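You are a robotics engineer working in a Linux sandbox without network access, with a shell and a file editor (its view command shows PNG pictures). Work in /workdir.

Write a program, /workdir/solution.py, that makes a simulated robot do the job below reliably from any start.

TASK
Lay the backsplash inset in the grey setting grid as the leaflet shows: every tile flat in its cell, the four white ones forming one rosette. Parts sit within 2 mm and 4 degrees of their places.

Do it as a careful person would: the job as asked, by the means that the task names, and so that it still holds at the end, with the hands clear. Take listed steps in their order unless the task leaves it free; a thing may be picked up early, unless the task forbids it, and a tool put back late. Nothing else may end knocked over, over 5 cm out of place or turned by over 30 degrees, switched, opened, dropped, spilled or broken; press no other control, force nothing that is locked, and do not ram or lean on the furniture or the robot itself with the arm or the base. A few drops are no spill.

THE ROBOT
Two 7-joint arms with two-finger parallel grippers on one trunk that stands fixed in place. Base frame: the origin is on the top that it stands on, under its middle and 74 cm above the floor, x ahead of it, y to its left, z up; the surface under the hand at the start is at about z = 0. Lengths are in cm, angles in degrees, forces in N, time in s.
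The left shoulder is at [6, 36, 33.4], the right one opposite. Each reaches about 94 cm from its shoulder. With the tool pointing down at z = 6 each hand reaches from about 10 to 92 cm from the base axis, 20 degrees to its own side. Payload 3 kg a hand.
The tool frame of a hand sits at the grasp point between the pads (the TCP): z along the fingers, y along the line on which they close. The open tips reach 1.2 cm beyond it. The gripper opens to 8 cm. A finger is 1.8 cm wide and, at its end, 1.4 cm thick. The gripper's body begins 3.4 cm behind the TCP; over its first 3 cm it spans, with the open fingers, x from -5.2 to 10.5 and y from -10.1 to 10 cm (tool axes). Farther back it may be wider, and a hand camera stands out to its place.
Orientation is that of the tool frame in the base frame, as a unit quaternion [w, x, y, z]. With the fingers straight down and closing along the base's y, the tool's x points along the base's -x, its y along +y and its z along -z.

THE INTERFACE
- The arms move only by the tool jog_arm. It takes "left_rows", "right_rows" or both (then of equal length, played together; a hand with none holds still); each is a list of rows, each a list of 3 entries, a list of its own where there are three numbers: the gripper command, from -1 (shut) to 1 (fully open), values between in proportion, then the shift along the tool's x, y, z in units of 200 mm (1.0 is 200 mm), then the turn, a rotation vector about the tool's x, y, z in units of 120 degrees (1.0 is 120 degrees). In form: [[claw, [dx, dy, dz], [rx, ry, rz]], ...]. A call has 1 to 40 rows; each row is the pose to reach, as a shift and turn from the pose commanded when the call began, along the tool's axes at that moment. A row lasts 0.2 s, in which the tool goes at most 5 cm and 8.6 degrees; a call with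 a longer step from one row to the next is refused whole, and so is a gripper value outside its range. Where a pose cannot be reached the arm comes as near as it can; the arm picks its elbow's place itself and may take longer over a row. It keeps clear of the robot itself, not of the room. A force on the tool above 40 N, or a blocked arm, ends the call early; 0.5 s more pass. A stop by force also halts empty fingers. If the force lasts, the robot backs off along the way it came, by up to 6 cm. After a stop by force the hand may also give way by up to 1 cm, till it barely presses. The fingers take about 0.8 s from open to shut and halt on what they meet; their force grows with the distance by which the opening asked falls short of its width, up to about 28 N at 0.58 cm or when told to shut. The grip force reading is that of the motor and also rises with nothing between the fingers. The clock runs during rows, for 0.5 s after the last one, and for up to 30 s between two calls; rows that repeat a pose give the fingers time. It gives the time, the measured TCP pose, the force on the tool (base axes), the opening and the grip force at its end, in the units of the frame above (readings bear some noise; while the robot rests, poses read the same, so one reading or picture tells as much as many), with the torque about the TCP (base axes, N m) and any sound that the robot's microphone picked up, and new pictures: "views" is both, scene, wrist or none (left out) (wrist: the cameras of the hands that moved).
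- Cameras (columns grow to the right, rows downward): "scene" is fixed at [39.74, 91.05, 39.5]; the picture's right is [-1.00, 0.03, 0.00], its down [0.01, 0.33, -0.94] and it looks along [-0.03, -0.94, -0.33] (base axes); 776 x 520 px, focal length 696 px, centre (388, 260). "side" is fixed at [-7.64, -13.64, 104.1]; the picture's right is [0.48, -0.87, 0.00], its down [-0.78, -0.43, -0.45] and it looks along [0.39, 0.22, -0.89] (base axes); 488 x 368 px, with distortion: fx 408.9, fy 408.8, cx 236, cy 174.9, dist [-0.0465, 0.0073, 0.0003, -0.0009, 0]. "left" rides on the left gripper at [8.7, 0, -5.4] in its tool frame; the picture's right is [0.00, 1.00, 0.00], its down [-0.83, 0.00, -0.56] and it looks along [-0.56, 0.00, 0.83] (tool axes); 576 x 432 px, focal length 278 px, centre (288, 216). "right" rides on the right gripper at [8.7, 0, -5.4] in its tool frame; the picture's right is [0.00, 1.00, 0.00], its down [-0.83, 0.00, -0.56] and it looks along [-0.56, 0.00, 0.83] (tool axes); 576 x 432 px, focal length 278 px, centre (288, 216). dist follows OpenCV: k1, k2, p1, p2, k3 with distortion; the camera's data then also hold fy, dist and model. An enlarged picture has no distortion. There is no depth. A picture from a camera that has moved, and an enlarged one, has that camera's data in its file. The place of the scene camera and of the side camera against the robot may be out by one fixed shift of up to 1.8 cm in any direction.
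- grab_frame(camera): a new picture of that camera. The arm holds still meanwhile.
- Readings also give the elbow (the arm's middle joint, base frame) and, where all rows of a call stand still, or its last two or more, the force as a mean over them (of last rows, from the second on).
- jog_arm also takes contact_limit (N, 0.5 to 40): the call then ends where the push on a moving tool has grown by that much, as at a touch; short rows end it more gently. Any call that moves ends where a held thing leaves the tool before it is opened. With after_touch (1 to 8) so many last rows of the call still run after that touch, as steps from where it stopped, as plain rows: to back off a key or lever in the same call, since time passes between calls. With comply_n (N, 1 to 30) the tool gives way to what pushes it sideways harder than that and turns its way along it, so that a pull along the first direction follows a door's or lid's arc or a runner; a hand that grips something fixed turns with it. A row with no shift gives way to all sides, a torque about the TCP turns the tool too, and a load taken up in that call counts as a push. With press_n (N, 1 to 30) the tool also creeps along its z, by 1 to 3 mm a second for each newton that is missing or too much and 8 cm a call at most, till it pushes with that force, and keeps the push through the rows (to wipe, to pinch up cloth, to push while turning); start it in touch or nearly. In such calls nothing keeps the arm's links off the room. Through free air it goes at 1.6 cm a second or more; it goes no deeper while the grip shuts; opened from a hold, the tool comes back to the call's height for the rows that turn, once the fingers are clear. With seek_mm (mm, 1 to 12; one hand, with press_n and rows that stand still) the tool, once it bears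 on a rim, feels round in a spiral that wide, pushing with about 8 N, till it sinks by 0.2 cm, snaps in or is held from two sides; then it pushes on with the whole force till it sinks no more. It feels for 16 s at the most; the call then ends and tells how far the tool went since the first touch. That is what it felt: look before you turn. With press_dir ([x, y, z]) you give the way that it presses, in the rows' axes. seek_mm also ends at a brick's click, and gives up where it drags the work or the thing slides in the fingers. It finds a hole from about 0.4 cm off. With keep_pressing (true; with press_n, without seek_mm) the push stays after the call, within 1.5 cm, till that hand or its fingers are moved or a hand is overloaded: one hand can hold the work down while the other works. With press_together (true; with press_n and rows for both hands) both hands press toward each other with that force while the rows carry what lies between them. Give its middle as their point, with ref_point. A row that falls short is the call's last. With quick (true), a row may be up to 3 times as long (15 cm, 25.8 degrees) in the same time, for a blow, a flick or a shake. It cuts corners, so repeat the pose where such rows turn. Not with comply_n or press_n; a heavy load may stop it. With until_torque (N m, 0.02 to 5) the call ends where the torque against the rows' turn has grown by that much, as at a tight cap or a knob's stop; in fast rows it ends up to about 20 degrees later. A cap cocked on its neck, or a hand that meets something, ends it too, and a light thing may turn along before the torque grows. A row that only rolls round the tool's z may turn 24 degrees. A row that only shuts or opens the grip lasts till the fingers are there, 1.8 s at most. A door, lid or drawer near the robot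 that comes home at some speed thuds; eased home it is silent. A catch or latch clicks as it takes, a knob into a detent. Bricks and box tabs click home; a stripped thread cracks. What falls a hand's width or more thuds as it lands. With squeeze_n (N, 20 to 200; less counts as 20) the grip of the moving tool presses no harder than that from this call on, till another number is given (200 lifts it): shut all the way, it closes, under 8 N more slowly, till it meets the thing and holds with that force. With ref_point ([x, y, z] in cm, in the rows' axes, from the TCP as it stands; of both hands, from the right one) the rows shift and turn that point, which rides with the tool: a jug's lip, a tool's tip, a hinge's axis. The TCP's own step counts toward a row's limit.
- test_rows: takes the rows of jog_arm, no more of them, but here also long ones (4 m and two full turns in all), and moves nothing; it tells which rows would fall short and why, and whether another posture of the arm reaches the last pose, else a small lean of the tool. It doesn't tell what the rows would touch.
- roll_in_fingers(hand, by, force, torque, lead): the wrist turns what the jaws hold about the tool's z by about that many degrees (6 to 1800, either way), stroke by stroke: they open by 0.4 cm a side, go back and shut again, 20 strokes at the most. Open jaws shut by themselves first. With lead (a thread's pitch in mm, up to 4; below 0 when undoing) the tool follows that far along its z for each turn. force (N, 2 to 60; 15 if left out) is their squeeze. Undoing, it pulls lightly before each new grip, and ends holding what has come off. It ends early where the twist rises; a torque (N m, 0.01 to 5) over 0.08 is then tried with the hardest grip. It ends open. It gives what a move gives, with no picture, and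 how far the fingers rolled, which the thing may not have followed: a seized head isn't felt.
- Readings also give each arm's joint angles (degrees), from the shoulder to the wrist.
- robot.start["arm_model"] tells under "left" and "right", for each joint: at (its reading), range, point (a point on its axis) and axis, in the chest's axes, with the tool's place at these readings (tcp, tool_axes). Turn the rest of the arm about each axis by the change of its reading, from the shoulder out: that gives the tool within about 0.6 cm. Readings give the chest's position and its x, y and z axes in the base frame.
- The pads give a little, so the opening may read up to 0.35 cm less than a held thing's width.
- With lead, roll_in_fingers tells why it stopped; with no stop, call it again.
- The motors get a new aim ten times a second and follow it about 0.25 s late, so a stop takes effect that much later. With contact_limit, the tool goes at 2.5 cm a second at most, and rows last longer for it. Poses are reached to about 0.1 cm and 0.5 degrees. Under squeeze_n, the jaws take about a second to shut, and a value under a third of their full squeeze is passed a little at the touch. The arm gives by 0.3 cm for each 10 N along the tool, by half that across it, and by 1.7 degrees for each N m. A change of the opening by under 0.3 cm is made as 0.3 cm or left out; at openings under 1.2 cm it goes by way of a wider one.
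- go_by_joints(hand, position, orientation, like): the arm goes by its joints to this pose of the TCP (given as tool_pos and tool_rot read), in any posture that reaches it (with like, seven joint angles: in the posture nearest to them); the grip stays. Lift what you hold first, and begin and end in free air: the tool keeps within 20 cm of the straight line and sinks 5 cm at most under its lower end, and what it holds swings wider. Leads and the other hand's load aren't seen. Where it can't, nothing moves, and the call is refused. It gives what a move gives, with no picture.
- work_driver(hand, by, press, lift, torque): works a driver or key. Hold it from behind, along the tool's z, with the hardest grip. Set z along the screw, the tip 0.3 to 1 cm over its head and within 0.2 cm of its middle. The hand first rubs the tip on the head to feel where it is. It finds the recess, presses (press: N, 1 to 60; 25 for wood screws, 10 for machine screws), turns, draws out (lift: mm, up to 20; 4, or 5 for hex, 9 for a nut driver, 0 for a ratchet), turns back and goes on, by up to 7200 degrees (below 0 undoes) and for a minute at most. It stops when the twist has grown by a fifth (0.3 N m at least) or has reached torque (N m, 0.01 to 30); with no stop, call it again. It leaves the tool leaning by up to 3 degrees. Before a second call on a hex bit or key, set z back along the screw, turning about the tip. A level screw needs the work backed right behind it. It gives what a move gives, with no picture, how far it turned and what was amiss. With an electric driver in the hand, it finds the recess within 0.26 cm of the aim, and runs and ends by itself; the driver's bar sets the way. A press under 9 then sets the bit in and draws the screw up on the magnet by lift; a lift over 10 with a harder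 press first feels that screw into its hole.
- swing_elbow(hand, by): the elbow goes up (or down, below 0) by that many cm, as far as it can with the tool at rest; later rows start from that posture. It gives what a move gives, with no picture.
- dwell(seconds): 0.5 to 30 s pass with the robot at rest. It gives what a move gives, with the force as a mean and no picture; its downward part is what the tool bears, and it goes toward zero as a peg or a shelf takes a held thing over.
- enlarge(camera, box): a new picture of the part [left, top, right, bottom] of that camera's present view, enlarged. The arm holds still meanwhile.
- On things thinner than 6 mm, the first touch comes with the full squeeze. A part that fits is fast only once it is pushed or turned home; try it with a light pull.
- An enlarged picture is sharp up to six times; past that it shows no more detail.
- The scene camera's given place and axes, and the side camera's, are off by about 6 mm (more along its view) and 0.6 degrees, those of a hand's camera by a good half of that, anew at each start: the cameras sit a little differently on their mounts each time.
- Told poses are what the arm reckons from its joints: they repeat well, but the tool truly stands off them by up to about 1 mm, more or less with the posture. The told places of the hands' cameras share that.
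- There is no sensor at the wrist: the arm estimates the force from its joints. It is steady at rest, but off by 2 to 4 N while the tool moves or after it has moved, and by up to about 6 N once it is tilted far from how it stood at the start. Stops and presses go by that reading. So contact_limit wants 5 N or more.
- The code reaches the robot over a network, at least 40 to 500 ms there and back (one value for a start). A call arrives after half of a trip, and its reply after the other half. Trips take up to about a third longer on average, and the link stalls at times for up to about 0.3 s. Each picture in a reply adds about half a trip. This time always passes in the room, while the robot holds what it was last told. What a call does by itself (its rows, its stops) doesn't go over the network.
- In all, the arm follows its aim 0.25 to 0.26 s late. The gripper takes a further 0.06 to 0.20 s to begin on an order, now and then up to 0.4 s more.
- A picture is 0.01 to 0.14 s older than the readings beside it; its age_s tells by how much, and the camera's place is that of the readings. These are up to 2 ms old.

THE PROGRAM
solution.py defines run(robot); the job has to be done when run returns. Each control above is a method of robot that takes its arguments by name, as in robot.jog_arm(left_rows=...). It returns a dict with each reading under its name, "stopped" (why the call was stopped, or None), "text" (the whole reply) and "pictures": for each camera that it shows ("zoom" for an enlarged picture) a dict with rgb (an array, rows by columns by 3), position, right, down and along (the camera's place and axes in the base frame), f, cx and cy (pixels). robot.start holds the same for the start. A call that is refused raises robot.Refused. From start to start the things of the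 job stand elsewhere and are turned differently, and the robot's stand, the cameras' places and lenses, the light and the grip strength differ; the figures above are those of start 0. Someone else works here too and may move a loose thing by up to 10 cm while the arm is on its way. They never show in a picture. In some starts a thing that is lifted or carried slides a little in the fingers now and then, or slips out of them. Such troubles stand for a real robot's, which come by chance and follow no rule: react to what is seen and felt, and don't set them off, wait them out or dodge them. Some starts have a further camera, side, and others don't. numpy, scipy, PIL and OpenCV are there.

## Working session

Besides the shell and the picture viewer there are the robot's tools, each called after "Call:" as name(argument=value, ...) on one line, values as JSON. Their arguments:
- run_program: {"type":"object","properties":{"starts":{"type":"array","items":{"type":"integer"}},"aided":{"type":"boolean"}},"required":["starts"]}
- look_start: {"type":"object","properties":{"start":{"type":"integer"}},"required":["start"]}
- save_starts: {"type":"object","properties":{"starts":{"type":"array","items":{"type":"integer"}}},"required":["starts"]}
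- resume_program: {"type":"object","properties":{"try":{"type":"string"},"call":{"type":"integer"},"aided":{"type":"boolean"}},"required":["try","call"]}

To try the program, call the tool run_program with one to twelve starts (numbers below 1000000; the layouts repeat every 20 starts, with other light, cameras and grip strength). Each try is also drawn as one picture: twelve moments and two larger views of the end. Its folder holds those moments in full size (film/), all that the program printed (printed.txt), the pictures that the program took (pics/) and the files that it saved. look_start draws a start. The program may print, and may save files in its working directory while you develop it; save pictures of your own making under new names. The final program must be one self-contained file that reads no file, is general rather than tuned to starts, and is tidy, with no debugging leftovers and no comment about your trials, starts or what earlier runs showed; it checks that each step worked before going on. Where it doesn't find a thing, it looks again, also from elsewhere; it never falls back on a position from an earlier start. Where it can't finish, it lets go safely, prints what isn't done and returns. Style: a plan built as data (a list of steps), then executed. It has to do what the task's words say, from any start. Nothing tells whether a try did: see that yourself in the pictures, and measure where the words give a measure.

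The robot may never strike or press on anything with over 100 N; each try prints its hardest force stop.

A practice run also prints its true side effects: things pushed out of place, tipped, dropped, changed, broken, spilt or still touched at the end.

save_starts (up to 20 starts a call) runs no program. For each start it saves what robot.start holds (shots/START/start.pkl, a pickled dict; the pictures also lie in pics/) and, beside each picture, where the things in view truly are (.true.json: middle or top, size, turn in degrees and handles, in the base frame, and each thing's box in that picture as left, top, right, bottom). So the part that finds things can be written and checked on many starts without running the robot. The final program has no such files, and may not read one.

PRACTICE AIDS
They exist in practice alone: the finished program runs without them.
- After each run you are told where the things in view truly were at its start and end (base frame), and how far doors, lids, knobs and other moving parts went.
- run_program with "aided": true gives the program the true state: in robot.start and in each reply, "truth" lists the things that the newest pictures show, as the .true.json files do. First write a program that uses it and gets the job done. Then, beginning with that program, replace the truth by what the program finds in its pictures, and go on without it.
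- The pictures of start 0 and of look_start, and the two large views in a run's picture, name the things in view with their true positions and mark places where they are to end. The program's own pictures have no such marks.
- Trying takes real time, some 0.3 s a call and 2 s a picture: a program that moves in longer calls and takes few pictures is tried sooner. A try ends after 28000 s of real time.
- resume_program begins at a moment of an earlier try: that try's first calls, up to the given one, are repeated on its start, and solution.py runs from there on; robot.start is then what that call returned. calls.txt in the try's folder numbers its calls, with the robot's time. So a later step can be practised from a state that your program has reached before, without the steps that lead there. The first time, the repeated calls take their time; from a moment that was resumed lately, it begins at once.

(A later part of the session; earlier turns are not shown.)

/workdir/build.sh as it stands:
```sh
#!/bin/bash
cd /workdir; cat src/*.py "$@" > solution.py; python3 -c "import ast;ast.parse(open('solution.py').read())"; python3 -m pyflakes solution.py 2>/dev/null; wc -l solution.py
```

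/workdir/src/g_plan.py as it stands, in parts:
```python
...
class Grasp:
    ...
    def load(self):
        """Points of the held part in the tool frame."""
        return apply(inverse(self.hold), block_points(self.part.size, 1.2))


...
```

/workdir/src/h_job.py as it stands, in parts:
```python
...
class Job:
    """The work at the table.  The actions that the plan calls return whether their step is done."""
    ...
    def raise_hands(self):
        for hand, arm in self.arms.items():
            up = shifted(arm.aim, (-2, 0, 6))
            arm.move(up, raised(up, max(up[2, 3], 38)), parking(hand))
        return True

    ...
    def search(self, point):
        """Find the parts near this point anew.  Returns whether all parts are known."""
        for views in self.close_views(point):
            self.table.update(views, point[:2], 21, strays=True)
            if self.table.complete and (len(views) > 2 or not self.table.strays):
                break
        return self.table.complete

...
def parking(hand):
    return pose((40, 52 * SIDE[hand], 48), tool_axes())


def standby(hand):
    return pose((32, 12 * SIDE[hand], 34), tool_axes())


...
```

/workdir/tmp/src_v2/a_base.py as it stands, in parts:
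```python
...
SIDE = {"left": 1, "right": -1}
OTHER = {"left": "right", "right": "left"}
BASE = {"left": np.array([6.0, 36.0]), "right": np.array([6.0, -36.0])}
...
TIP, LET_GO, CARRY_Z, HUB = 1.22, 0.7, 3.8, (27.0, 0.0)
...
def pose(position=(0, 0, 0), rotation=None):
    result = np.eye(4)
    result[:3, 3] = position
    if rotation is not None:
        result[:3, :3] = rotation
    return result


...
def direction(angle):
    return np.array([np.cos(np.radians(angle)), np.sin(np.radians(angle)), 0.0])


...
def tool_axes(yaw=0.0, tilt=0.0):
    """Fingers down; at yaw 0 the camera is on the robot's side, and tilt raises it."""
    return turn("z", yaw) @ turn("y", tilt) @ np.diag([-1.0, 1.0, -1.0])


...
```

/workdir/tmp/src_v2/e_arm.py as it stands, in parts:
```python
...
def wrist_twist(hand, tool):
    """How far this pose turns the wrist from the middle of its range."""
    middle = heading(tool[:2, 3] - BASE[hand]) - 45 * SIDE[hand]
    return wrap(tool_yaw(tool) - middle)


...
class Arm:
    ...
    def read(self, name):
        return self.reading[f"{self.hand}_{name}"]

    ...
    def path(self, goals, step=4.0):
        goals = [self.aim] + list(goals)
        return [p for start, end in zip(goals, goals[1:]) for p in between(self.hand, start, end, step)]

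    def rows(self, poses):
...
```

```bash
cd /workdir && python3 -c "
import pickle,json
s=pickle.load(open('shots/0/start.pkl','rb'))
print(json.dumps(s['arm_model'],indent=0)[:3500].replace('\n',' '))
print([k for k in s])
"; for i in 20 21 22 23 24 25 26 27 28 29 30 36; do echo == $i; grep -E 'stroke|shift' runs/022_start$i/log.txt | cut -c1-170 | uniq | head -12; done
```

```text
{ "left": { "at": [ -2.53, 0.56, 0.94, 129.44, -0.03, 50.0, -1.55 ], "range": [ [ -164.0, 164.0 ], [ -99.0, 99.0 ], [ -164.0, 164.0 ], [ 6.0, 174.0 ], [ -164.0, 164.0 ], [ -33.0, 179.0 ], [ -209.0, 119.0 ] ], "point": [ [ 6.0, 36.0, 0.0 ], [ 6.0, 36.0, 0.0 ], [ 6.31, 36.01, 31.6 ], [ 14.55, 36.24, 31.52 ], [ 49.26, 37.2, 13.16 ], [ 49.26, 37.2, 13.16 ], [ 58.06, 37.44, 2.46 ] ], "axis": [ [ 0.0, 0.0, -1.0 ], [ -0.0441, 0.999, 0.0 ], [ -0.0097, -0.0004, -1.0 ], [ -0.0277, 0.9996, -0.0002 ], [ -0.7658, -0.0211, 0.6427 ], [ -0.0273, 0.9996, 0.0002 ], [ -0.0002, -0.0002, 1.0 ] ], "slides": [ false, false, false, false, false, false, false ], "tcp": [ 58.06, 37.45, -7.54 ], "tool_axes": [ [ -1.0, -0.0003, -0.0002 ], [ -0.0003, 1.0, 0.0002 ], [ 0.0002, 0.0002, -1.0 ] ] }, "right": { "at": [ -1.11, -13.43, 24.06, 135.02, 6.47, 57.47, 18.91 ], "range": [ [ -164.0, 164.0 ], [ -99.0, 99.0 ], [ -164.0, 164.0 ], [ 6.0, 174.0 ], [ -164.0, 164.0 ], [ -33.0, 179.0 ], [ -209.0, 119.0 ] ], "point": [ [ 6.0, -36.0, 0.0 ], [ 6.0, -36.0, 0.0 ], [ -1.34, -35.86, 30.74 ], [ 6.05, -32.64, 32.49 ], [ 40.55, -19.86, 18.74 ], [ 40.55, -19.86, 18.74 ], [ 48.87, -17.01, 8.04 ] ], "axis": [ [ 0.0, 0.0, 1.0 ], [ 0.0194, 0.9998, 0.0 ], [ -0.2323, 0.0045, 0.9726 ], [ -0.3788, 0.9206, -0.0947 ], [ 0.7976, 0.2728, -0.538 ], [ -0.3235, 0.9462, 0.0002 ], [ -0.0003, 0.0001, -1.0 ] ], "slides": [ false, false, false, false, false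, false, false ], "tcp": [ 48.87, -17.01, -1.96 ], "tool_axes": [ [ -1.0, 0.0007, 0.0003 ], [ 0.0007, 1.0, 0.0001 ], [ -0.0003, 0.0001, -1.0 ] ] } }
['stopped', 'text', 't', 'left_tool_pos', 'left_tool_rot', 'left_ft_force', 'left_torque', 'left_opening', 'left_gripper_force', 'left_joint angles', 'left_elbow', 'right_tool_pos', 'right_tool_rot', 'right_ft_force', 'right_torque', 'right_opening', 'right_gripper_force', 'right_joint angles', 'right_elbow', 'chest position', 'chest axes', 'pictures', 'arm_model']
== 20
179s shift rosette [10.839 23.67   0.001]
432s shift yellow [ 14.782 -26.019  -0.003]
452s shift yellow [ 17. -24.   0.]
595s shift red [17.145 38.671 -0.   ]
620s stroke right rake True [27.517 40.98   2.93 ] -> [31.964 28.019  2.93 ] result [21.592 26.455]
  play t=627.6 stroke goal [27.517 40.98   2.93 ] at [27.4  40.92  2.74] F [1.3, 0.2, -2.6] op 1.33 q [-88, -76, 140, 54, 62, 60, -135] stop: None
  play t=633.9 stroke goal [31.964 28.019  2.93 ] at [31.95 28.07  2.79] F [-0.8, 1.2, 0.4] op 1.33 q [-81, -59, 139, 91, 68, 53, -157] stop: None
659s shift red [18.202 26.165 -0.   ]
680s shift red [21. 27.  0.]
961s shift trim [ 44.937 -19.2    -0.   ]
  TROUBLE in shift: the fingers met something on the way to the trim part
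979s shift trim [ 44.928 -19.209  -0.   ]
== 21
497s shift yellow [ 22.344 -27.219  -0.004]
553s stroke left rake True [ 31.803 -31.516   2.697] -> [ 32.443 -27.883   2.697] result [ 22.865 -24.265]
  play t=560.7 stroke goal [ 31.803 -31.516   2.697] at [ 31.9  -31.46   2.7 ] F [-1.0, 0.8, -0.2] op 1.33 q [-89, -58, 153, 82, 28, 44, -134] stop: None
  play t=563.0 stroke goal [ 32.443 -27.883   2.697] at [ 32.53 -27.83   2.75] F [-0.4, -1.1, -1.0] op 1.33 q [-81, -57, 144, 90, 39, 44, -143] stop: None
588s shift yellow [ 22.851 -24.183  -0.004]
703s shift red [21.648 35.578  0.   ]
790s shift red [32.003 38.166  0.001]
== 22
311s shift blue [ 14.442 -20.17    0.002]
338s shift blue [ 15. -21.   0.]
479s shift yellow [ 20.039 -31.662   0.   ]
628s shift red [16.67  35.816 -0.   ]
641s stroke right rake True [27.731 38.606  2.701] -> [27.731 21.716  2.701] result [16.67  19.816]
  play t=649.1 stroke goal [27.731 38.606  2.701] at [27.88 38.56  2.67] F [3.5, 2.6, 0.7] op 1.58 q [50, 78, 49, 55, -58, 66, -86] stop: None
  play t=656.7 stroke goal [27.731 21.716  2.701] at [27.94 21.61  2.67] F [1.3, -0.6, -0.3] op 1.35 q [23, 57, 50, 106, -65, 49, -72] stop: None
681s shift red [16.664 35.79  -0.   ]
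696s stroke right rake True [27.726 38.598  2.701] -> [27.726 21.69   2.701] result [16.664 19.79 ]
  play t=705.7 stroke goal [27.726 38.598  2.701] at [27.87 38.58  2.72] F [4.6, -1.7, 0.3] op 2.21 q [52, 76, 43, 56, -52, 63, -86] stop: None
  play t=713.4 stroke goal [27.726 21.69   2.701] at [27.28 21.78  2.6 ] F [1.0, -0.9, -0.5] op 1.35 q [27, 54, 46, 107, -61, 45, -71] stop: None
741s shift red [16.714 35.808 -0.   ]
== 23
307s shift blue [ 25.308 -23.582  -0.001]
372s stroke left rake True [ 30.321 -14.22    3.619] -> [ 32.795 -17.169   3.619] result [ 27.236 -25.88 ]
  play t=377.8 stroke goal [ 30.321 -14.22    3.619] at [ 30.3  -14.23   3.61] F [-0.7, -1.2, 1.1] op 1.34 q [-63, -49, 132, 119, 47, 38, -103] stop: None
  play t=380.1 stroke goal [ 32.795 -17.169   3.619] at [ 32.81 -17.1    3.62] F [-2.0, 0.5, -0.3] op 1.34 q [-68, -52, 132, 111, 46, 42, -102] stop: None
408s shift blue [ 27.404 -25.769   0.001]
468s shift blue [ 27. -27.   0.]
537s shift blue [ 27. -30.   0.]
603s stroke left rake True [ 37.061 -27.5     2.701] -> [ 37.061 -31.1     2.701] result [ 27. -33.]
  play t=609.7 stroke goal [ 37.061 -27.5     2.701] at [ 36.93 -27.55   2.75] F [0.3, 0.8, -0.9] op 1.34 q [-80, -65, 135, 85, 50, 51, 40] stop: None
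  play t=612.1 stroke goal [ 37.061 -31.1     2.701] at [ 36.97 -31.06   2.72] F [-0.7, 1.1, -2.0] op 1.34 q [-85, -68, 138, 74, 44, 53, 46] stop: None
888s shift red [21.327 36.884 -0.   ]
900s stroke right rake True [22.702 25.614  2.701] -> [27.083 27.208  2.701] result [25.086 38.252]
== 24
184s shift rosette [20.966 26.519 -0.001]
336s shift blue [ 22.047 -29.112  -0.003]
402s stroke left rake True [ 20.077 -18.548   2.698] -> [ 23.696 -19.186   2.698] result [ 25.002 -29.633]
  play t=410.1 stroke goal [ 20.077 -18.548   2.698] at [ 20.02 -18.57   2.79] F [0.5, -0.8, 0.2] op 1.33 q [-62, -45, 139, 117, 45, 39, -53] stop: None
  play t=412.4 stroke goal [ 23.696 -19.186   2.698] at [ 23.6  -19.13   2.79] F [0.2, -1.0, -1.5] op 1.33 q [-66, -47, 139, 114, 45, 41, -55] stop: None
564s shift yellow [ 10.71  -23.828   0.001]
584s stroke left rake True [ 22.843 -22.192   2.702] -> [ 20.206 -14.944   2.702] result [  8.316 -17.25 ]
  play t=597.8 stroke goal [ 22.843 -22.192   2.702] at [ 22.84 -22.12   2.74] F [0.0, -1.2, -0.1] op 1.33 q [28, 55, 49, 108, -62, 50, -47] stop: None
  play t=601.8 stroke goal [ 20.206 -14.944   2.702] at [ 20.21 -14.92   2.85] F [0.2, -0.8, 0.4] op 1.33 q [21, 48, 51, 124, -66, 43, -41] stop: None
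639s shift yellow [ 10.763 -23.814   0.   ]
660s shift yellow [ 15. -21.   0.]
  TROUBLE in shift: the left arm fell short of its aim
== 25
192s shift rosette [22.878 29.238 -0.001]
327s shift blue [ 34.562 -34.445  -0.002]
393s shift blue [ 15.557 -24.064   0.003]
467s stroke left rake True [  6.423 -15.522   2.817] -> [  9.735 -12.031   2.817] result [ 18.128 -21.   ]
  play t=478.0 stroke goal [  6.423 -15.522   2.817] at [  6.48 -15.52   2.8 ] F [-0.3, 0.4, 0.5] op 1.35 q [-64, -32, 155, 129, 57, 30, -197] stop: None
  play t=480.8 stroke goal [  9.735 -12.031   2.817] at [  9.81 -12.06   2.77] F [-0.4, -0.5, -0.7] op 1.35 q [-63, -31, 151, 134, 62, 30, -205] stop: None
511s shift blue [ 18.684 -21.566  -0.002]
511s stroke left rake False [ 18.038 -17.899   1.714] -> [ 18.788 -22.152   1.714] result [ 19.205 -24.52 ]
  play t=556.7 stroke goal [ 18.038 -17.899   1.714] at [ 18.1  -17.89   1.68] F [0.3, 0.8, -0.9] op 0.0 q [-64, -41, 150, 124, 77, 16, -60] stop: None
  play t=559.4 stroke goal [ 18.788 -22.152   1.714] at [ 18.85 -22.1    1.66] F [1.5, 2.1, -0.9] op 0.0 q [-67, -45, 150, 117, 69, 18, -52] stop: None
577s shift blue [ 18.974 -24.583  -0.004]
682s stroke left rake True [ 29.414 -27.854   4.004] -> [ 26.336 -18.382   4.004] result [ 15.896 -16.125]
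== 26
180s shift rosette [17.564 30.511  0.001]
196s shift rosette [17.564 30.511  0.001]
210s stroke right rake True [28.058 33.255  3.621] -> [25.553 19.049  3.621] result [15.307 17.708]
  TROUBLE in stroke: the right arm fell short of its aim
246s shift rosette [17.559 30.51   0.003]
262s stroke right rake True [28.555 33.157  2.823] -> [26.052 18.959  2.823] result [15.301 17.707]
  play t=269.9 stroke goal [28.555 33.157  2.823] at [28.7  33.16  4.76] F [3.6, -1.3, -0.5] op 1.89 q [-80, -67, 134, 74, 60, 66, 52] stop: stopped in row 6 (right hand)
305s shift rosette [17.593 30.516  0.   ]
334s shift rosette [17.593 30.516  0.   ]
370s shift rosette [17.593 30.516  0.   ]
399s shift rosette [17.593 30.516  0.   ]
430s shift rosette [17.593 30.516  0.   ]
== 27
115s shift rosette [24.384 16.476  0.919]
214s shift rosette [21.064 28.821  0.   ]
560s shift red [17.479 36.606  0.   ]
560s shift red [22.081 37.485  0.   ]
605s shift red [17.479 36.606  0.   ]
617s stroke right rake True [26.962 40.783  2.813] -> [29.72  25.142  2.813] result [20.084 21.834]
  TROUBLE in stroke: the right arm fell short of its aim
656s shift red [17.571 36.589 -0.   ]
670s stroke right rake True [27.051 40.782  2.813] -> [29.812 25.124  2.813] result [20.176 21.817]
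  TROUBLE in stroke: the right arm fell short of its aim
708s shift red [17.587 36.573 -0.001]
724s shift red [17.587 36.573 -0.001]
== 28
159s shift rosette [17.103 30.466 -0.001]
171s stroke right rake True [27.716 32.717  2.7  ] -> [25.292 18.97   2.7  ] result [14.845 17.664]
  TROUBLE in stroke: the right arm fell short of its aim
199s shift rosette [17.103 30.466 -0.001]
212s stroke right rake True [27.716 32.717  2.7  ] -> [25.292 18.97   2.7  ] result [14.845 17.664]
  play t=219.9 stroke goal [27.716 32.717  2.7  ] at [27.72 32.78  2.7 ] F [2.8, -3.5, 0.5] op 2.06 q [47, 62, 35, 79, -44, 52, -74] stop: None
  play t=226.1 stroke goal [25.292 18.97   2.7  ] at [24.84 19.15  2.73] F [-0.7, 1.7, -1.8] op 1.33 q [35, 44, 36, 115, -51, 37, -63] stop: None
248s shift rosette [17.151 30.473  0.004]
264s stroke right rake True [28.067 32.669  2.823] -> [25.643 18.923  2.823] result [14.893 17.671]
  TROUBLE in stroke: the right arm fell short of its aim
296s shift rosette [17.092 30.505 -0.   ]
309s stroke right rake True [28.691 32.583  2.701] -> [26.266 18.835  2.701] result [14.835 17.703]
== 29
204s shift rosette [22.729 30.102  0.002]
290s shift blue [40.184 -9.17   0.389]
413s shift blue [ 13.173 -23.088  -0.002]
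433s shift blue [ 15. -21.   0.]
== 30
172s shift rosette [19.238 30.451 -0.002]
600s shift red [17.159 37.889 -0.   ]
612s stroke right rake True [27.506 38.631  2.701] -> [30.002 23.241  2.701] result [19.764 23.117]
  play t=618.3 stroke goal [27.506 38.631  2.701] at [27.55 38.68  2.64] F [0.8, -0.4, 0.4] op 1.35 q [55, 75, 38, 54, -47, 64, -78] stop: None
  play t=625.6 stroke goal [30.002 23.241  2.701] at [30.09 23.34  2.7 ] F [-0.3, -0.2, -1.2] op 1.35 q [32, 53, 40, 101, -53, 46, -69] stop: None
649s shift red [15.299 24.473  0.   ]
829s shift trim [33.474 12.496  1.802]
877s shift trim [47.533 27.172  0.   ]
923s shift trim [ 47.058 -17.787   0.   ]
  TROUBLE in shift: the trim part is not where it was seen
936s shift trim [ 47.073 -17.823  -0.   ]
== 36
161s shift rosette [17.4   30.67   0.001]
173s stroke right rake True [27.258 34.856  3.621] -> [27.258 22.77   3.621] result [17.4  19.67]
  play t=181.9 stroke goal [27.258 34.856  3.621] at [27.08 34.9   3.69] F [3.5, -6.4, 2.4] op 2.03 q [49, 64, 37, 75, -51, 55, -80] stop: None
  play t=187.5 stroke goal [27.258 22.77   3.621] at [26.58 22.97  3.53] F [0.1, 1.6, 0.2] op 1.33 q [36, 48, 37, 107, -56, 42, -69] stop: None
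210s shift rosette [17.397 30.667  0.001]
225s stroke right rake True [27.255 34.849  3.621] -> [27.255 22.767  3.621] result [17.397 19.667]
  play t=230.9 stroke goal [27.255 34.849  3.621] at [26.19 35.35  5.45] F [2.9, 6.9, -2.3] op 1.86 q [47, 65, 42, 74, -55, 59, -77] stop: stopped in row 6 (right hand): 
  TROUBLE in stroke: the right arm fell short of its aim
253s shift rosette [17.394 30.669  0.003]
267s stroke right rake True [27.422 36.324  3.623] -> [29.112 26.744  3.623] result [18.957 21.806]
  play t=275.3 stroke goal [27.422 36.324  3.623] at [27.68 36.21  5.57] F [3.3, -5.1, 0.0] op 1.65 q [46, 67, 45, 71, -58, 60, -91] stop: stopped in row 5 (right hand): 
  TROUBLE in stroke: the right arm fell short of its aim
```

```bash
cd /workdir && cp -r src tmp/src_v3 && cat > exp6.py <<'EOF'

import re
def run(robot):
    job = Job(robot); job.raise_hands()
    def joints(hand, goal, like):
        arm = job.arms[hand]
        q = np.roll(Rotation.from_matrix(goal[:3, :3]).as_quat(), 1)
        try:
            arm.reading = robot.go_by_joints(hand=hand, position=goal[:3, 3].tolist(), orientation=q.tolist(), like=list(like))
        except robot.Refused as e:
            print('refused', e); return
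        arm.aim = goal
        print(hand, 't', arm.reading['t'], 'like', like, '->', np.round(arm.read('joint angles')).tolist(), 'elbow', arm.read('elbow'), 'miss', (arm.tool - goal)[:3, 3].round(2), arm.reading['stopped'])
    shown = [0]
    def probe(hand):
        arm = job.arms[hand]; base = BASE[OTHER[hand]]; s = SIDE[hand]; out = ''
        for az in (-10, 15, 45, 70):
            out += f' | az{az}:'
            for yaw, tilt, r0 in ((180, 0, 22), (180, -26, 20), (0, 45, 22), (90, 0, 29)):
                best = None
                for spin in ((0, 180) if yaw == 90 else (0,)):
                    def at(r, z=0.7): return pose(np.r_[base, z] + r * direction(az * s), tool_axes(az * s + (yaw + spin) * s + 180 + 180, tilt)) @ pose((0, 0, -TIP))
                    if abs(wrist_twist(hand, at(r0))) > 160: continue
                    first = arm.path([at(r0, 8)], 6); first = [first[i] for i in np.unique(np.round(np.linspace(len(first) - 1, 0, 14)).astype(int))]
                    rs = np.arange(r0, r0 - 12.5, -0.5)
                    t = robot.test_rows(**arm.rows(first + [at(r) for r in rs]))['text']
                    if shown[0] < 3: print(t); shown[0] += 1
                    m = re.search(r'rows? (\d+)', t)
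                    if 'fall short' not in t: res = f'{rs[-1]}'
                    else:
                        k = int(m.group(1)) - 1 - len(first)
                        res = (f'{rs[k - 1]}' if k > 0 else 'xx') + ('o' if 'other arm' in t else 'j' if 'joint' in t else 'b')
                    out += ' ' + res
                    best = res
                if best is None: out += ' --'
        print('   ', out)
    for hand in ('left', 'right'):
        other = OTHER[hand]
        for plike in ([-25, -25, 0, 130, 0, 60, -25], [30, -30, -50, 130, -20, 60, 0], [60, -40, -70, 130, -40, 60, 0], [-80, -30, 50, 130, 30, 60, -40]):
            joints(other, parking(other), plike)
            for wlike in ([45, -25, 0, 140, 0, 60, 45], [-10, -30, 50, 140, 20, 60, 20], [-40, 30, 80, 140, -30, 60, 40]):
                joints(hand, standby(hand), wlike); probe(hand)
        joints(hand, parking(hand), [-25, -25, 0, 130, 0, 60, -25])
EOF
./build.sh exp6.py
```

```text
1697 solution.py
```

Call:
run_program(starts=[3])

```text
start 3: the program ran to its end; ended at 147 s after 444 calls; force stops 0; side effects: none; picture: runs/025_start3/film.png
truly, at the start (base frame, cm): rosette tile middle [16.3, 10.6, 0.5], turned 28.0 degrees; blue border tile middle [18.0, -9.0, 0.5], turned -2.0 degrees; yellow border tile middle [19.9, -14.1, 0.5], turned -15.0 degrees; red corner tile middle [21.4, 36.9, 0.5], turned -67.0 degrees; green pencil trim middle [43.5, 27.7, 0.8], turned -83.0 degrees; rosette tile middle [23.7, 24.2, 0.5], turned -85.0 degrees; blue border tile middle [25.3, -23.6, 0.5], turned -14.0 degrees; yellow border tile middle [35.2, -36.0, 0.5], turned 2.0 degrees; red corner tile middle [29.8, 35.1, 0.5], turned -88.0 degrees; green pencil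 trim middle [49.0, 30.0, 0.8], turned -96.0 degrees; rosette tile middle [32.0, 22.3, 0.5], turned -172.0 degrees; blue border tile middle [32.9, -18.4, 0.5], turned -1.0 degrees; yellow border tile middle [32.1, -11.9, 0.5], turned 18.0 degrees; red corner tile middle [24.4, 29.9, 0.5], turned -69.0 degrees; green pencil trim middle [40.5, -21.7, 0.8], turned -85.0 degrees; rosette tile middle [35.3, 30.1, 0.5], turned -95.0 degrees
truly, at the end (base frame, cm): rosette tile middle [16.3, 10.6, 0.5], turned 28.0 degrees; blue border tile middle [18.0, -9.0, 0.5], turned -2.0 degrees; yellow border tile middle [19.9, -14.1, 0.5], turned -15.0 degrees; red corner tile middle [21.4, 36.9, 0.5], turned -67.0 degrees; green pencil trim middle [43.5, 27.7, 0.8], turned -83.0 degrees; rosette tile middle [23.7, 24.2, 0.5], turned -85.0 degrees; blue border tile middle [25.3, -23.6, 0.5], turned -14.0 degrees; yellow border tile middle [35.2, -36.0, 0.5], turned 2.0 degrees; red corner tile middle [29.8, 35.1, 0.5], turned -88.0 degrees; green pencil trim middle [49.0, 30.0, 0.8], turned -96.0 degrees; rosette tile middle [32.0, 22.3, 0.5], turned -172.0 degrees; blue border tile middle [32.9, -18.4, 0.5], turned -1.0 degrees; yellow border tile middle [32.1, -11.9, 0.5], turned 18.0 degrees; red corner tile middle [24.4, 29.9, 0.5], turned -69.0 degrees; green pencil trim middle [40.5, -21.7, 0.8], turned -85.0 degrees; rosette tile middle [35.3, 30.1, 0.5], turned -95.0 degrees
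 30, 80, 140, -30, 60, 40] -> [-73.0, 62.0, 128.0, 148.0, -44.0, 84.0, 82.0] elbow [19.71, -58.4, 52.8] miss [-0.06 -0.02  0.02] None
     | az-10: 15.0b xxb xxb xxb | az15: 15.5b 12.5b 12.5b 20.5b 20.5b | az45: 15.5b 12.5b -- 20.5b 21.0b | az70: 15.5b 12.5b -- 20.5b 21.0b
left t 109.5 like [60, -40, -70, 130, -40, 60, 0] -> [32.0, -47.0, -38.0, 127.0, -27.0, 92.0, 2.0] elbow [-7.11, 50.1, 59.81] miss [0.01 0.02 0.01] None
right t 115.0 like [45, -25, 0, 140, 0, 60, 45] -> [36.0, -36.0, 6.0, 151.0, 4.0, 64.0, 39.0] elbow [-4.1, -42.11, 63.9] miss [-0.04  0.02  0.04] None
     | az-10: 15.5b xxb xxb xxb | az15: 15.5b 12.5b 12.5b 20.5b 20.5b | az45: 15.5b 12.5b -- 20.5b 21.0b | az70: 15.5b 12.5b -- 20.5b 21.0b
right t 117.9 like [-10, -30, 50, 140, 20, 60, 20] -> [0.0, -45.0, 37.0, 150.0, 27.0, 71.0, 19.0] elbow [-11.6, -31.2, 60.5] miss [-0.05  0.01  0.  ] None
     | az-10: 16.0o xxb xxb xxb | az15: 15.5b 12.5b 12.5b 20.5b 20.5b | az45: 15.5b 12.5b -- 20.5b 21.0b | az70: 15.5b 12.5b -- 20.5b 21.0b
right t 123.7 like [-40, 30, 80, 140, -30, 60, 40] -> [-73.0, 62.0, 128.0, 148.0, -44.0, 84.0, 82.0] elbow [19.71, -58.41, 52.8] miss [ 0.04 -0.02  0.  ] None
     | az-10: 15.0b xxb xxb xxb | az15: 15.5b 12.5b 12.5b 20.5b 20.5b | az45: 15.5b 12.5b -- 20.5b 21.0b | az70: 15.5b 12.5b -- 20.5b 21.0b
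left t 128.1 like [-80, -30, 50, 130, 30, 60, -40] -> [-55.0, -36.0, 22.0, 128.0, 13.0, 86.0, -38.0] elbow [1.5, 23.99, 63.4] miss [ 0.04  0.02 -0.01] None
right t 133.1 like [45, -25, 0, 140, 0, 60, 45] -> [36.0, -36.0, 6.0, 151.0, 4.0, 64.0, 39.0] elbow [-4.19, -42.13, 63.8] miss [0.   0.01 0.03] None
     | az-10: xxo xxb xxb xxb | az15: 15.5b 12.5b 12.5b 20.5b 20.5b | az45: 16.5o 12.5b -- 20.5b 21.0b | az70: 15.5b 12.5b -- 20.5b 21.0b
right t 136.1 like [-10, -30, 50, 140, 20, 60, 20] -> [0.0, -45.0, 37.0, 150.0, 27.0, 71.0, 20.0] elbow [-11.61, -31.09, 60.48] miss [0.01 0.01 0.05] None
     | az-10: xxo xxb xxb xxb | az15: 15.5b 12.5b 12.5b 20.5b 20.5b | az45: 16.0o 12.5b -- 20.5b 21.0b | az70: 15.5b 12.5b -- 20.5b 21.0b
right t 141.3 like [-40, 30, 80, 140, -30, 60, 40] -> [-73.0, 62.0, 128.0, 148.0, -44.0, 84.0, 82.0] elbow [19.58, -58.5, 52.79] miss [-0.05 -0.04  0.01] None
     | az-10: xxo xxb xxb xxb | az15: 15.5b 12.5b 12.5b 20.5b 20.5b | az45: 15.5o 12.5b -- 20.5b 21.0b | az70: 15.5b 12.5b -- 20.5b 21.0b
right t 147.0 like [-25, -25, 0, 130, 0, 60, -25] -> [-27.0, -33.0, 1.0, 129.0, 0.0, 84.0, -26.0] elbow [-3.1, -31.21, 64.4] miss [ 0.02 -0.03  0.03] None
```

```bash
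cd /workdir && cut -c1-330 runs/025_start3/printed.txt | sed -E 's/ miss.*//; s/\.0,/,/g; s/20.5b 2[01].[05]b//g' | head -75
```

```text
right t 9.4 like [-25, -25, 0, 130, 0, 60, -25] -> [-26, -33, 0, 129, 0, 84, -26.0] elbow [-3.2, -31.4, 64.4]
left t 11.5 like [45, -25, 0, 140, 0, 60, 45] -> [36, -35, 6, 151, 4, 64, 39.0] elbow [-3.99, 42.11, 63.89]
left hand would fall short: row 30, 31, 32, 33, 34, 35, 36, 37, 38, 39 (row 30: the arm would meet the other arm; short by 0.7 cm and 0.0 degrees; no clear posture reaches the last pose from here)
left hand would fall short: row 14, 15, 16, 17, 18, 19, 20, 21, 22, 23, 24, 25, 32, 33, 34, 35, 36, 37, 38, 39 (row 14: the arm is stretched; short by 1.6 cm and 5.0 degrees; no clear posture reaches the last pose from here)
left hand would fall short: row 9, 10, 11, 12, 13, 14, 15, 16, 17, 18, 19, 20, 21, 22, 23, 24, 25, 26, 27, 28, 29, 30, 31, 32, 33, 34, 35 (row 9: the arm is stretched; short by 1.4 cm and 1.0 degrees; no clear posture reaches the last pose from here)
     | az-10: 15.0o xxb xxb xxb | az15: 15.5b 12.5b 12.5b  | az45: 15.5b 12.5b --  | az70: 15.5o 12.5b -- 
left t 15.2 like [-10, -30, 50, 140, 20, 60, 20] -> [1, -45, 37, 150, 27, 70, 19.0] elbow [-11.59, 31.31, 60.51]
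     | az-10: xxo xxb xxb xxb | az15: 15.5b 12.5b 13.0b  | az45: 15.5b 12.5b --  | az70: 15.5o 12.5b -- 
left t 20.6 like [-40, 30, 80, 140, -30, 60, 40] -> [-73, 62, 128, 147, -44, 84, 82.0] elbow [19.7, 58.29, 52.9]
     | az-10: 15.5b xxb xxb xxb | az15: 15.5b 12.5b 13.0b  | az45: 15.5b 12.5b --  | az70: 16.0o 12.5b -- 
right t 24.0 like [30, -30, -50, 130, -20, 60, 0] -> [14, -39, -28, 128, -17, 87, -8.0] elbow [-6.91, -43.1, 62.6]
left t 28.5 like [45, -25, 0, 140, 0, 60, 45] -> [36, -36, 6, 151, 4, 64, 39.0] elbow [-4.12, 42.08, 63.9]
     | az-10: 15.5b xxb xxb xxb | az15: 15.5b 12.5b 13.0b  | az45: 15.5b 12.5b --  | az70: 15.5b 12.5b -- 
left t 31.5 like [-10, -30, 50, 140, 20, 60, 20] -> [0, -45, 37, 150, 27, 70, 19.0] elbow [-11.6, 31.19, 60.5]
     | az-10: 15.5o xxb xxb xxb | az15: 15.5b 12.5b 13.0b  | az45: 15.5b 12.5b --  | az70: 15.5b 12.5b -- 
left t 36.6 like [-40, 30, 80, 140, -30, 60, 40] -> [-73, 62, 128, 148, -44, 84, 82.0] elbow [19.61, 58.39, 52.91]
     | az-10: 15.5b xxb xxb xxb | az15: 15.5b 12.5b 13.0b  | az45: 15.5b 12.5b --  | az70: 15.5b 12.5b -- 
right t 39.1 like [60, -40, -70, 130, -40, 60, 0] -> [32, -47, -38, 127, -27, 92, 2.0] elbow [-7.11, -50.21, 59.8]
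left t 43.7 like [45, -25, 0, 140, 0, 60, 45] -> [35, -36, 7, 151, 4, 64, 39.0] elbow [-4.21, 42.11, 63.8]
     | az-10: 15.5b xxb xxb xxb | az15: 15.5b 12.5b 13.0b  | az45: 15.5b 12.5b --  | az70: 15.5b 12.5b -- 
left t 46.7 like [-10, -30, 50, 140, 20, 60, 20] -> [0, -45, 37, 150, 27, 70, 19.0] elbow [-11.6, 31.1, 60.51]
     | az-10: 16.0o xxb xxb xxb | az15: 15.5b 12.5b 13.0b  | az45: 15.5b 12.5b --  | az70: 15.5b 12.5b -- 
left t 51.9 like [-40, 30, 80, 140, -30, 60, 40] -> [-73, 62, 128, 148, -44, 84, 82.0] elbow [19.7, 58.41, 52.9]
     | az-10: 15.5b xxb xxb xxb | az15: 15.5b 12.5b 13.0b  | az45: 15.5b 12.5b --  | az70: 15.5b 12.5b -- 
right t 56.4 like [-80, -30, 50, 130, 30, 60, -40] -> [-55, -36, 22, 128, 13, 86, -38.0] elbow [1.42, -24, 63.37]
left t 61.3 like [45, -25, 0, 140, 0, 60, 45] -> [36, -36, 6, 151, 4, 64, 39.0] elbow [-4.1, 42.2, 63.8]
     | az-10: xxo xxb xxb xxb | az15: 15.5b 13.5o 13.0b  | az45: 16.5o 12.5b --  | az70: 15.5b 12.5b -- 
left t 64.3 like [-10, -30, 50, 140, 20, 60, 20] -> [1, -45, 37, 150, 27, 71, 19.0] elbow [-11.62, 31.22, 60.49]
     | az-10: xxo xxb xxb xxb | az15: 15.5b 12.5b 13.0b  | az45: 16.0o 12.5b --  | az70: 15.5b 12.5b -- 
left t 69.9 like [-40, 30, 80, 140, -30, 60, 40] -> [-73, 62, 128, 148, -44, 84, 82.0] elbow [19.68, 58.4, 52.79]
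     | az-10: xxo xxb xxb xxb | az15: 15.5b 12.5b 13.0b  | az45: 15.5o 12.5b --  | az70: 15.5b 12.5b -- 
left t 75.7 like [-25, -25, 0, 130, 0, 60, -25] -> [-27, -33, 1, 129, 1, 84, -26.0] elbow [-3.09, 31.3, 64.4]
left t 76.5 like [-25, -25, 0, 130, 0, 60, -25] -> [-27, -33, 1, 129, 0, 84, -26.0] elbow [-3.09, 31.3, 64.4]
right t 79.8 like [45, -25, 0, 140, 0, 60, 45] -> [36, -36, 7, 151, 4, 64, 40.0] elbow [-4.21, -42.1, 63.8]
     | az-10: 15.0b xxb xxb xxb | az15: 15.5b 12.5b 12.5b  | az45: 15.5b 12.5b --  | az70: 15.5o 12.5b -- 
right t 82.8 like [-10, -30, 50, 140, 20, 60, 20] -> [0, -45, 37, 150, 27, 71, 19.0] elbow [-11.6, -31.18, 60.5]
     | az-10: 15.0b xxb xxb xxb | az15: 15.5b 12.5b 12.5b  | az45: 15.5b 12.5b --  | az70: 15.5o 12.5b -- 
right t 88.5 like [-40, 30, 80, 140, -30, 60, 40] -> [-73, 62, 128, 147, -44, 84, 82.0] elbow [19.69, -58.39, 52.78]
     | az-10: 15.0b xxb xxb xxb | az15: 15.5b 12.5b 12.5b  | az45: 15.5b 12.5b --  | az70: 16.0o 12.5b -- 
left t 91.6 like [30, -30, -50, 130, -20, 60, 0] -> [14, -39, -28, 128, -17, 87, -8.0] elbow [-6.9, 42.99, 62.6]
right t 97.6 like [45, -25, 0, 140, 0, 60, 45] -> [35, -36, 7, 151, 4, 64, 39.0] elbow [-4.1, -42, 63.92]
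     | az-10: 15.5b xxb xxb xxb | az15: 15.5b 12.5b 12.5b  | az45: 15.5b 12.5b --  | az70: 15.5b 12.5b -- 
right t 100.6 like [-10, -30, 50, 140, 20, 60, 20] -> [0, -45, 37, 150, 27, 71, 19.0] elbow [-11.59, -31.07, 60.49]
     | az-10: 15.5o xxb xxb xxb | az15: 15.5b 12.5b 12.5b  | az45: 15.5b 12.5b --  | az70: 15.5b 12.5b -- 
right t 107.0 like [-40, 30, 80, 140, -30, 60, 40] -> [-73, 62, 128, 148, -44, 84, 82.0] elbow [19.71, -58.4, 52.8]
     | az-10: 15.0b xxb xxb xxb | az15: 15.5b 12.5b 12.5b  | az45: 15.5b 12.5b --  | az70: 15.5b 12.5b -- 
left t 109.5 like [60, -40, -70, 130, -40, 60, 0] -> [32, -47, -38, 127, -27, 92, 2.0] elbow [-7.11, 50.1, 59.81]
right t 115.0 like [45, -25, 0, 140, 0, 60, 45] -> [36, -36, 6, 151, 4, 64, 39.0] elbow [-4.1, -42.11, 63.9]
     | az-10: 15.5b xxb xxb xxb | az15: 15.5b 12.5b 12.5b  | az45: 15.5b 12.5b --  | az70: 15.5b 12.5b -- 
right t 117.9 like [-10, -30, 50, 140, 20, 60, 20] -> [0, -45, 37, 150, 27, 71, 19.0] elbow [-11.6, -31.2, 60.5]
     | az-10: 16.0o xxb xxb xxb | az15: 15.5b 12.5b 12.5b  | az45: 15.5b 12.5b --  | az70: 15.5b 12.5b -- 
right t 123.7 like [-40, 30, 80, 140, -30, 60, 40] -> [-73, 62, 128, 148, -44, 84, 82.0] elbow [19.71, -58.41, 52.8]
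     | az-10: 15.0b xxb xxb xxb | az15: 15.5b 12.5b 12.5b  | az45: 15.5b 12.5b --  | az70: 15.5b 12.5b -- 
left t 128.1 like [-80, -30, 50, 130, 30, 60, -40] -> [-55, -36, 22, 128, 13, 86, -38.0] elbow [1.5, 23.99, 63.4]
right t 133.1 like [45, -25, 0, 140, 0, 60, 45] -> [36, -36, 6, 151, 4, 64, 39.0] elbow [-4.19, -42.13, 63.8]
     | az-10: xxo xxb xxb xxb | az15: 15.5b 12.5b 12.5b  | az45: 16.5o 12.5b --  | az70: 15.5b 12.5b -- 
right t 136.1 like [-10, -30, 50, 140, 20, 60, 20] -> [0, -45, 37, 150, 27, 71, 20.0] elbow [-11.61, -31.09, 60.48]
     | az-10: xxo xxb xxb xxb | az15: 15.5b 12.5b 12.5b  | az45: 16.0o 12.5b --  | az70: 15.5b 12.5b -- 
right t 141.3 like [-40, 30, 80, 140, -30, 60, 40] -> [-73, 62, 128, 148, -44, 84, 82.0] elbow [19.58, -58.5, 52.79]
     | az-10: xxo xxb xxb xxb | az15: 15.5b 12.5b 12.5b  | az45: 15.5o 12.5b --  | az70: 15.5b 12.5b -- 
right t 147.0 like [-25, -25, 0, 130, 0, 60, -25] -> [-27, -33, 1, 129, 0, 84, -26.0] elbow [-3.1, -31.21, 64.4]
```

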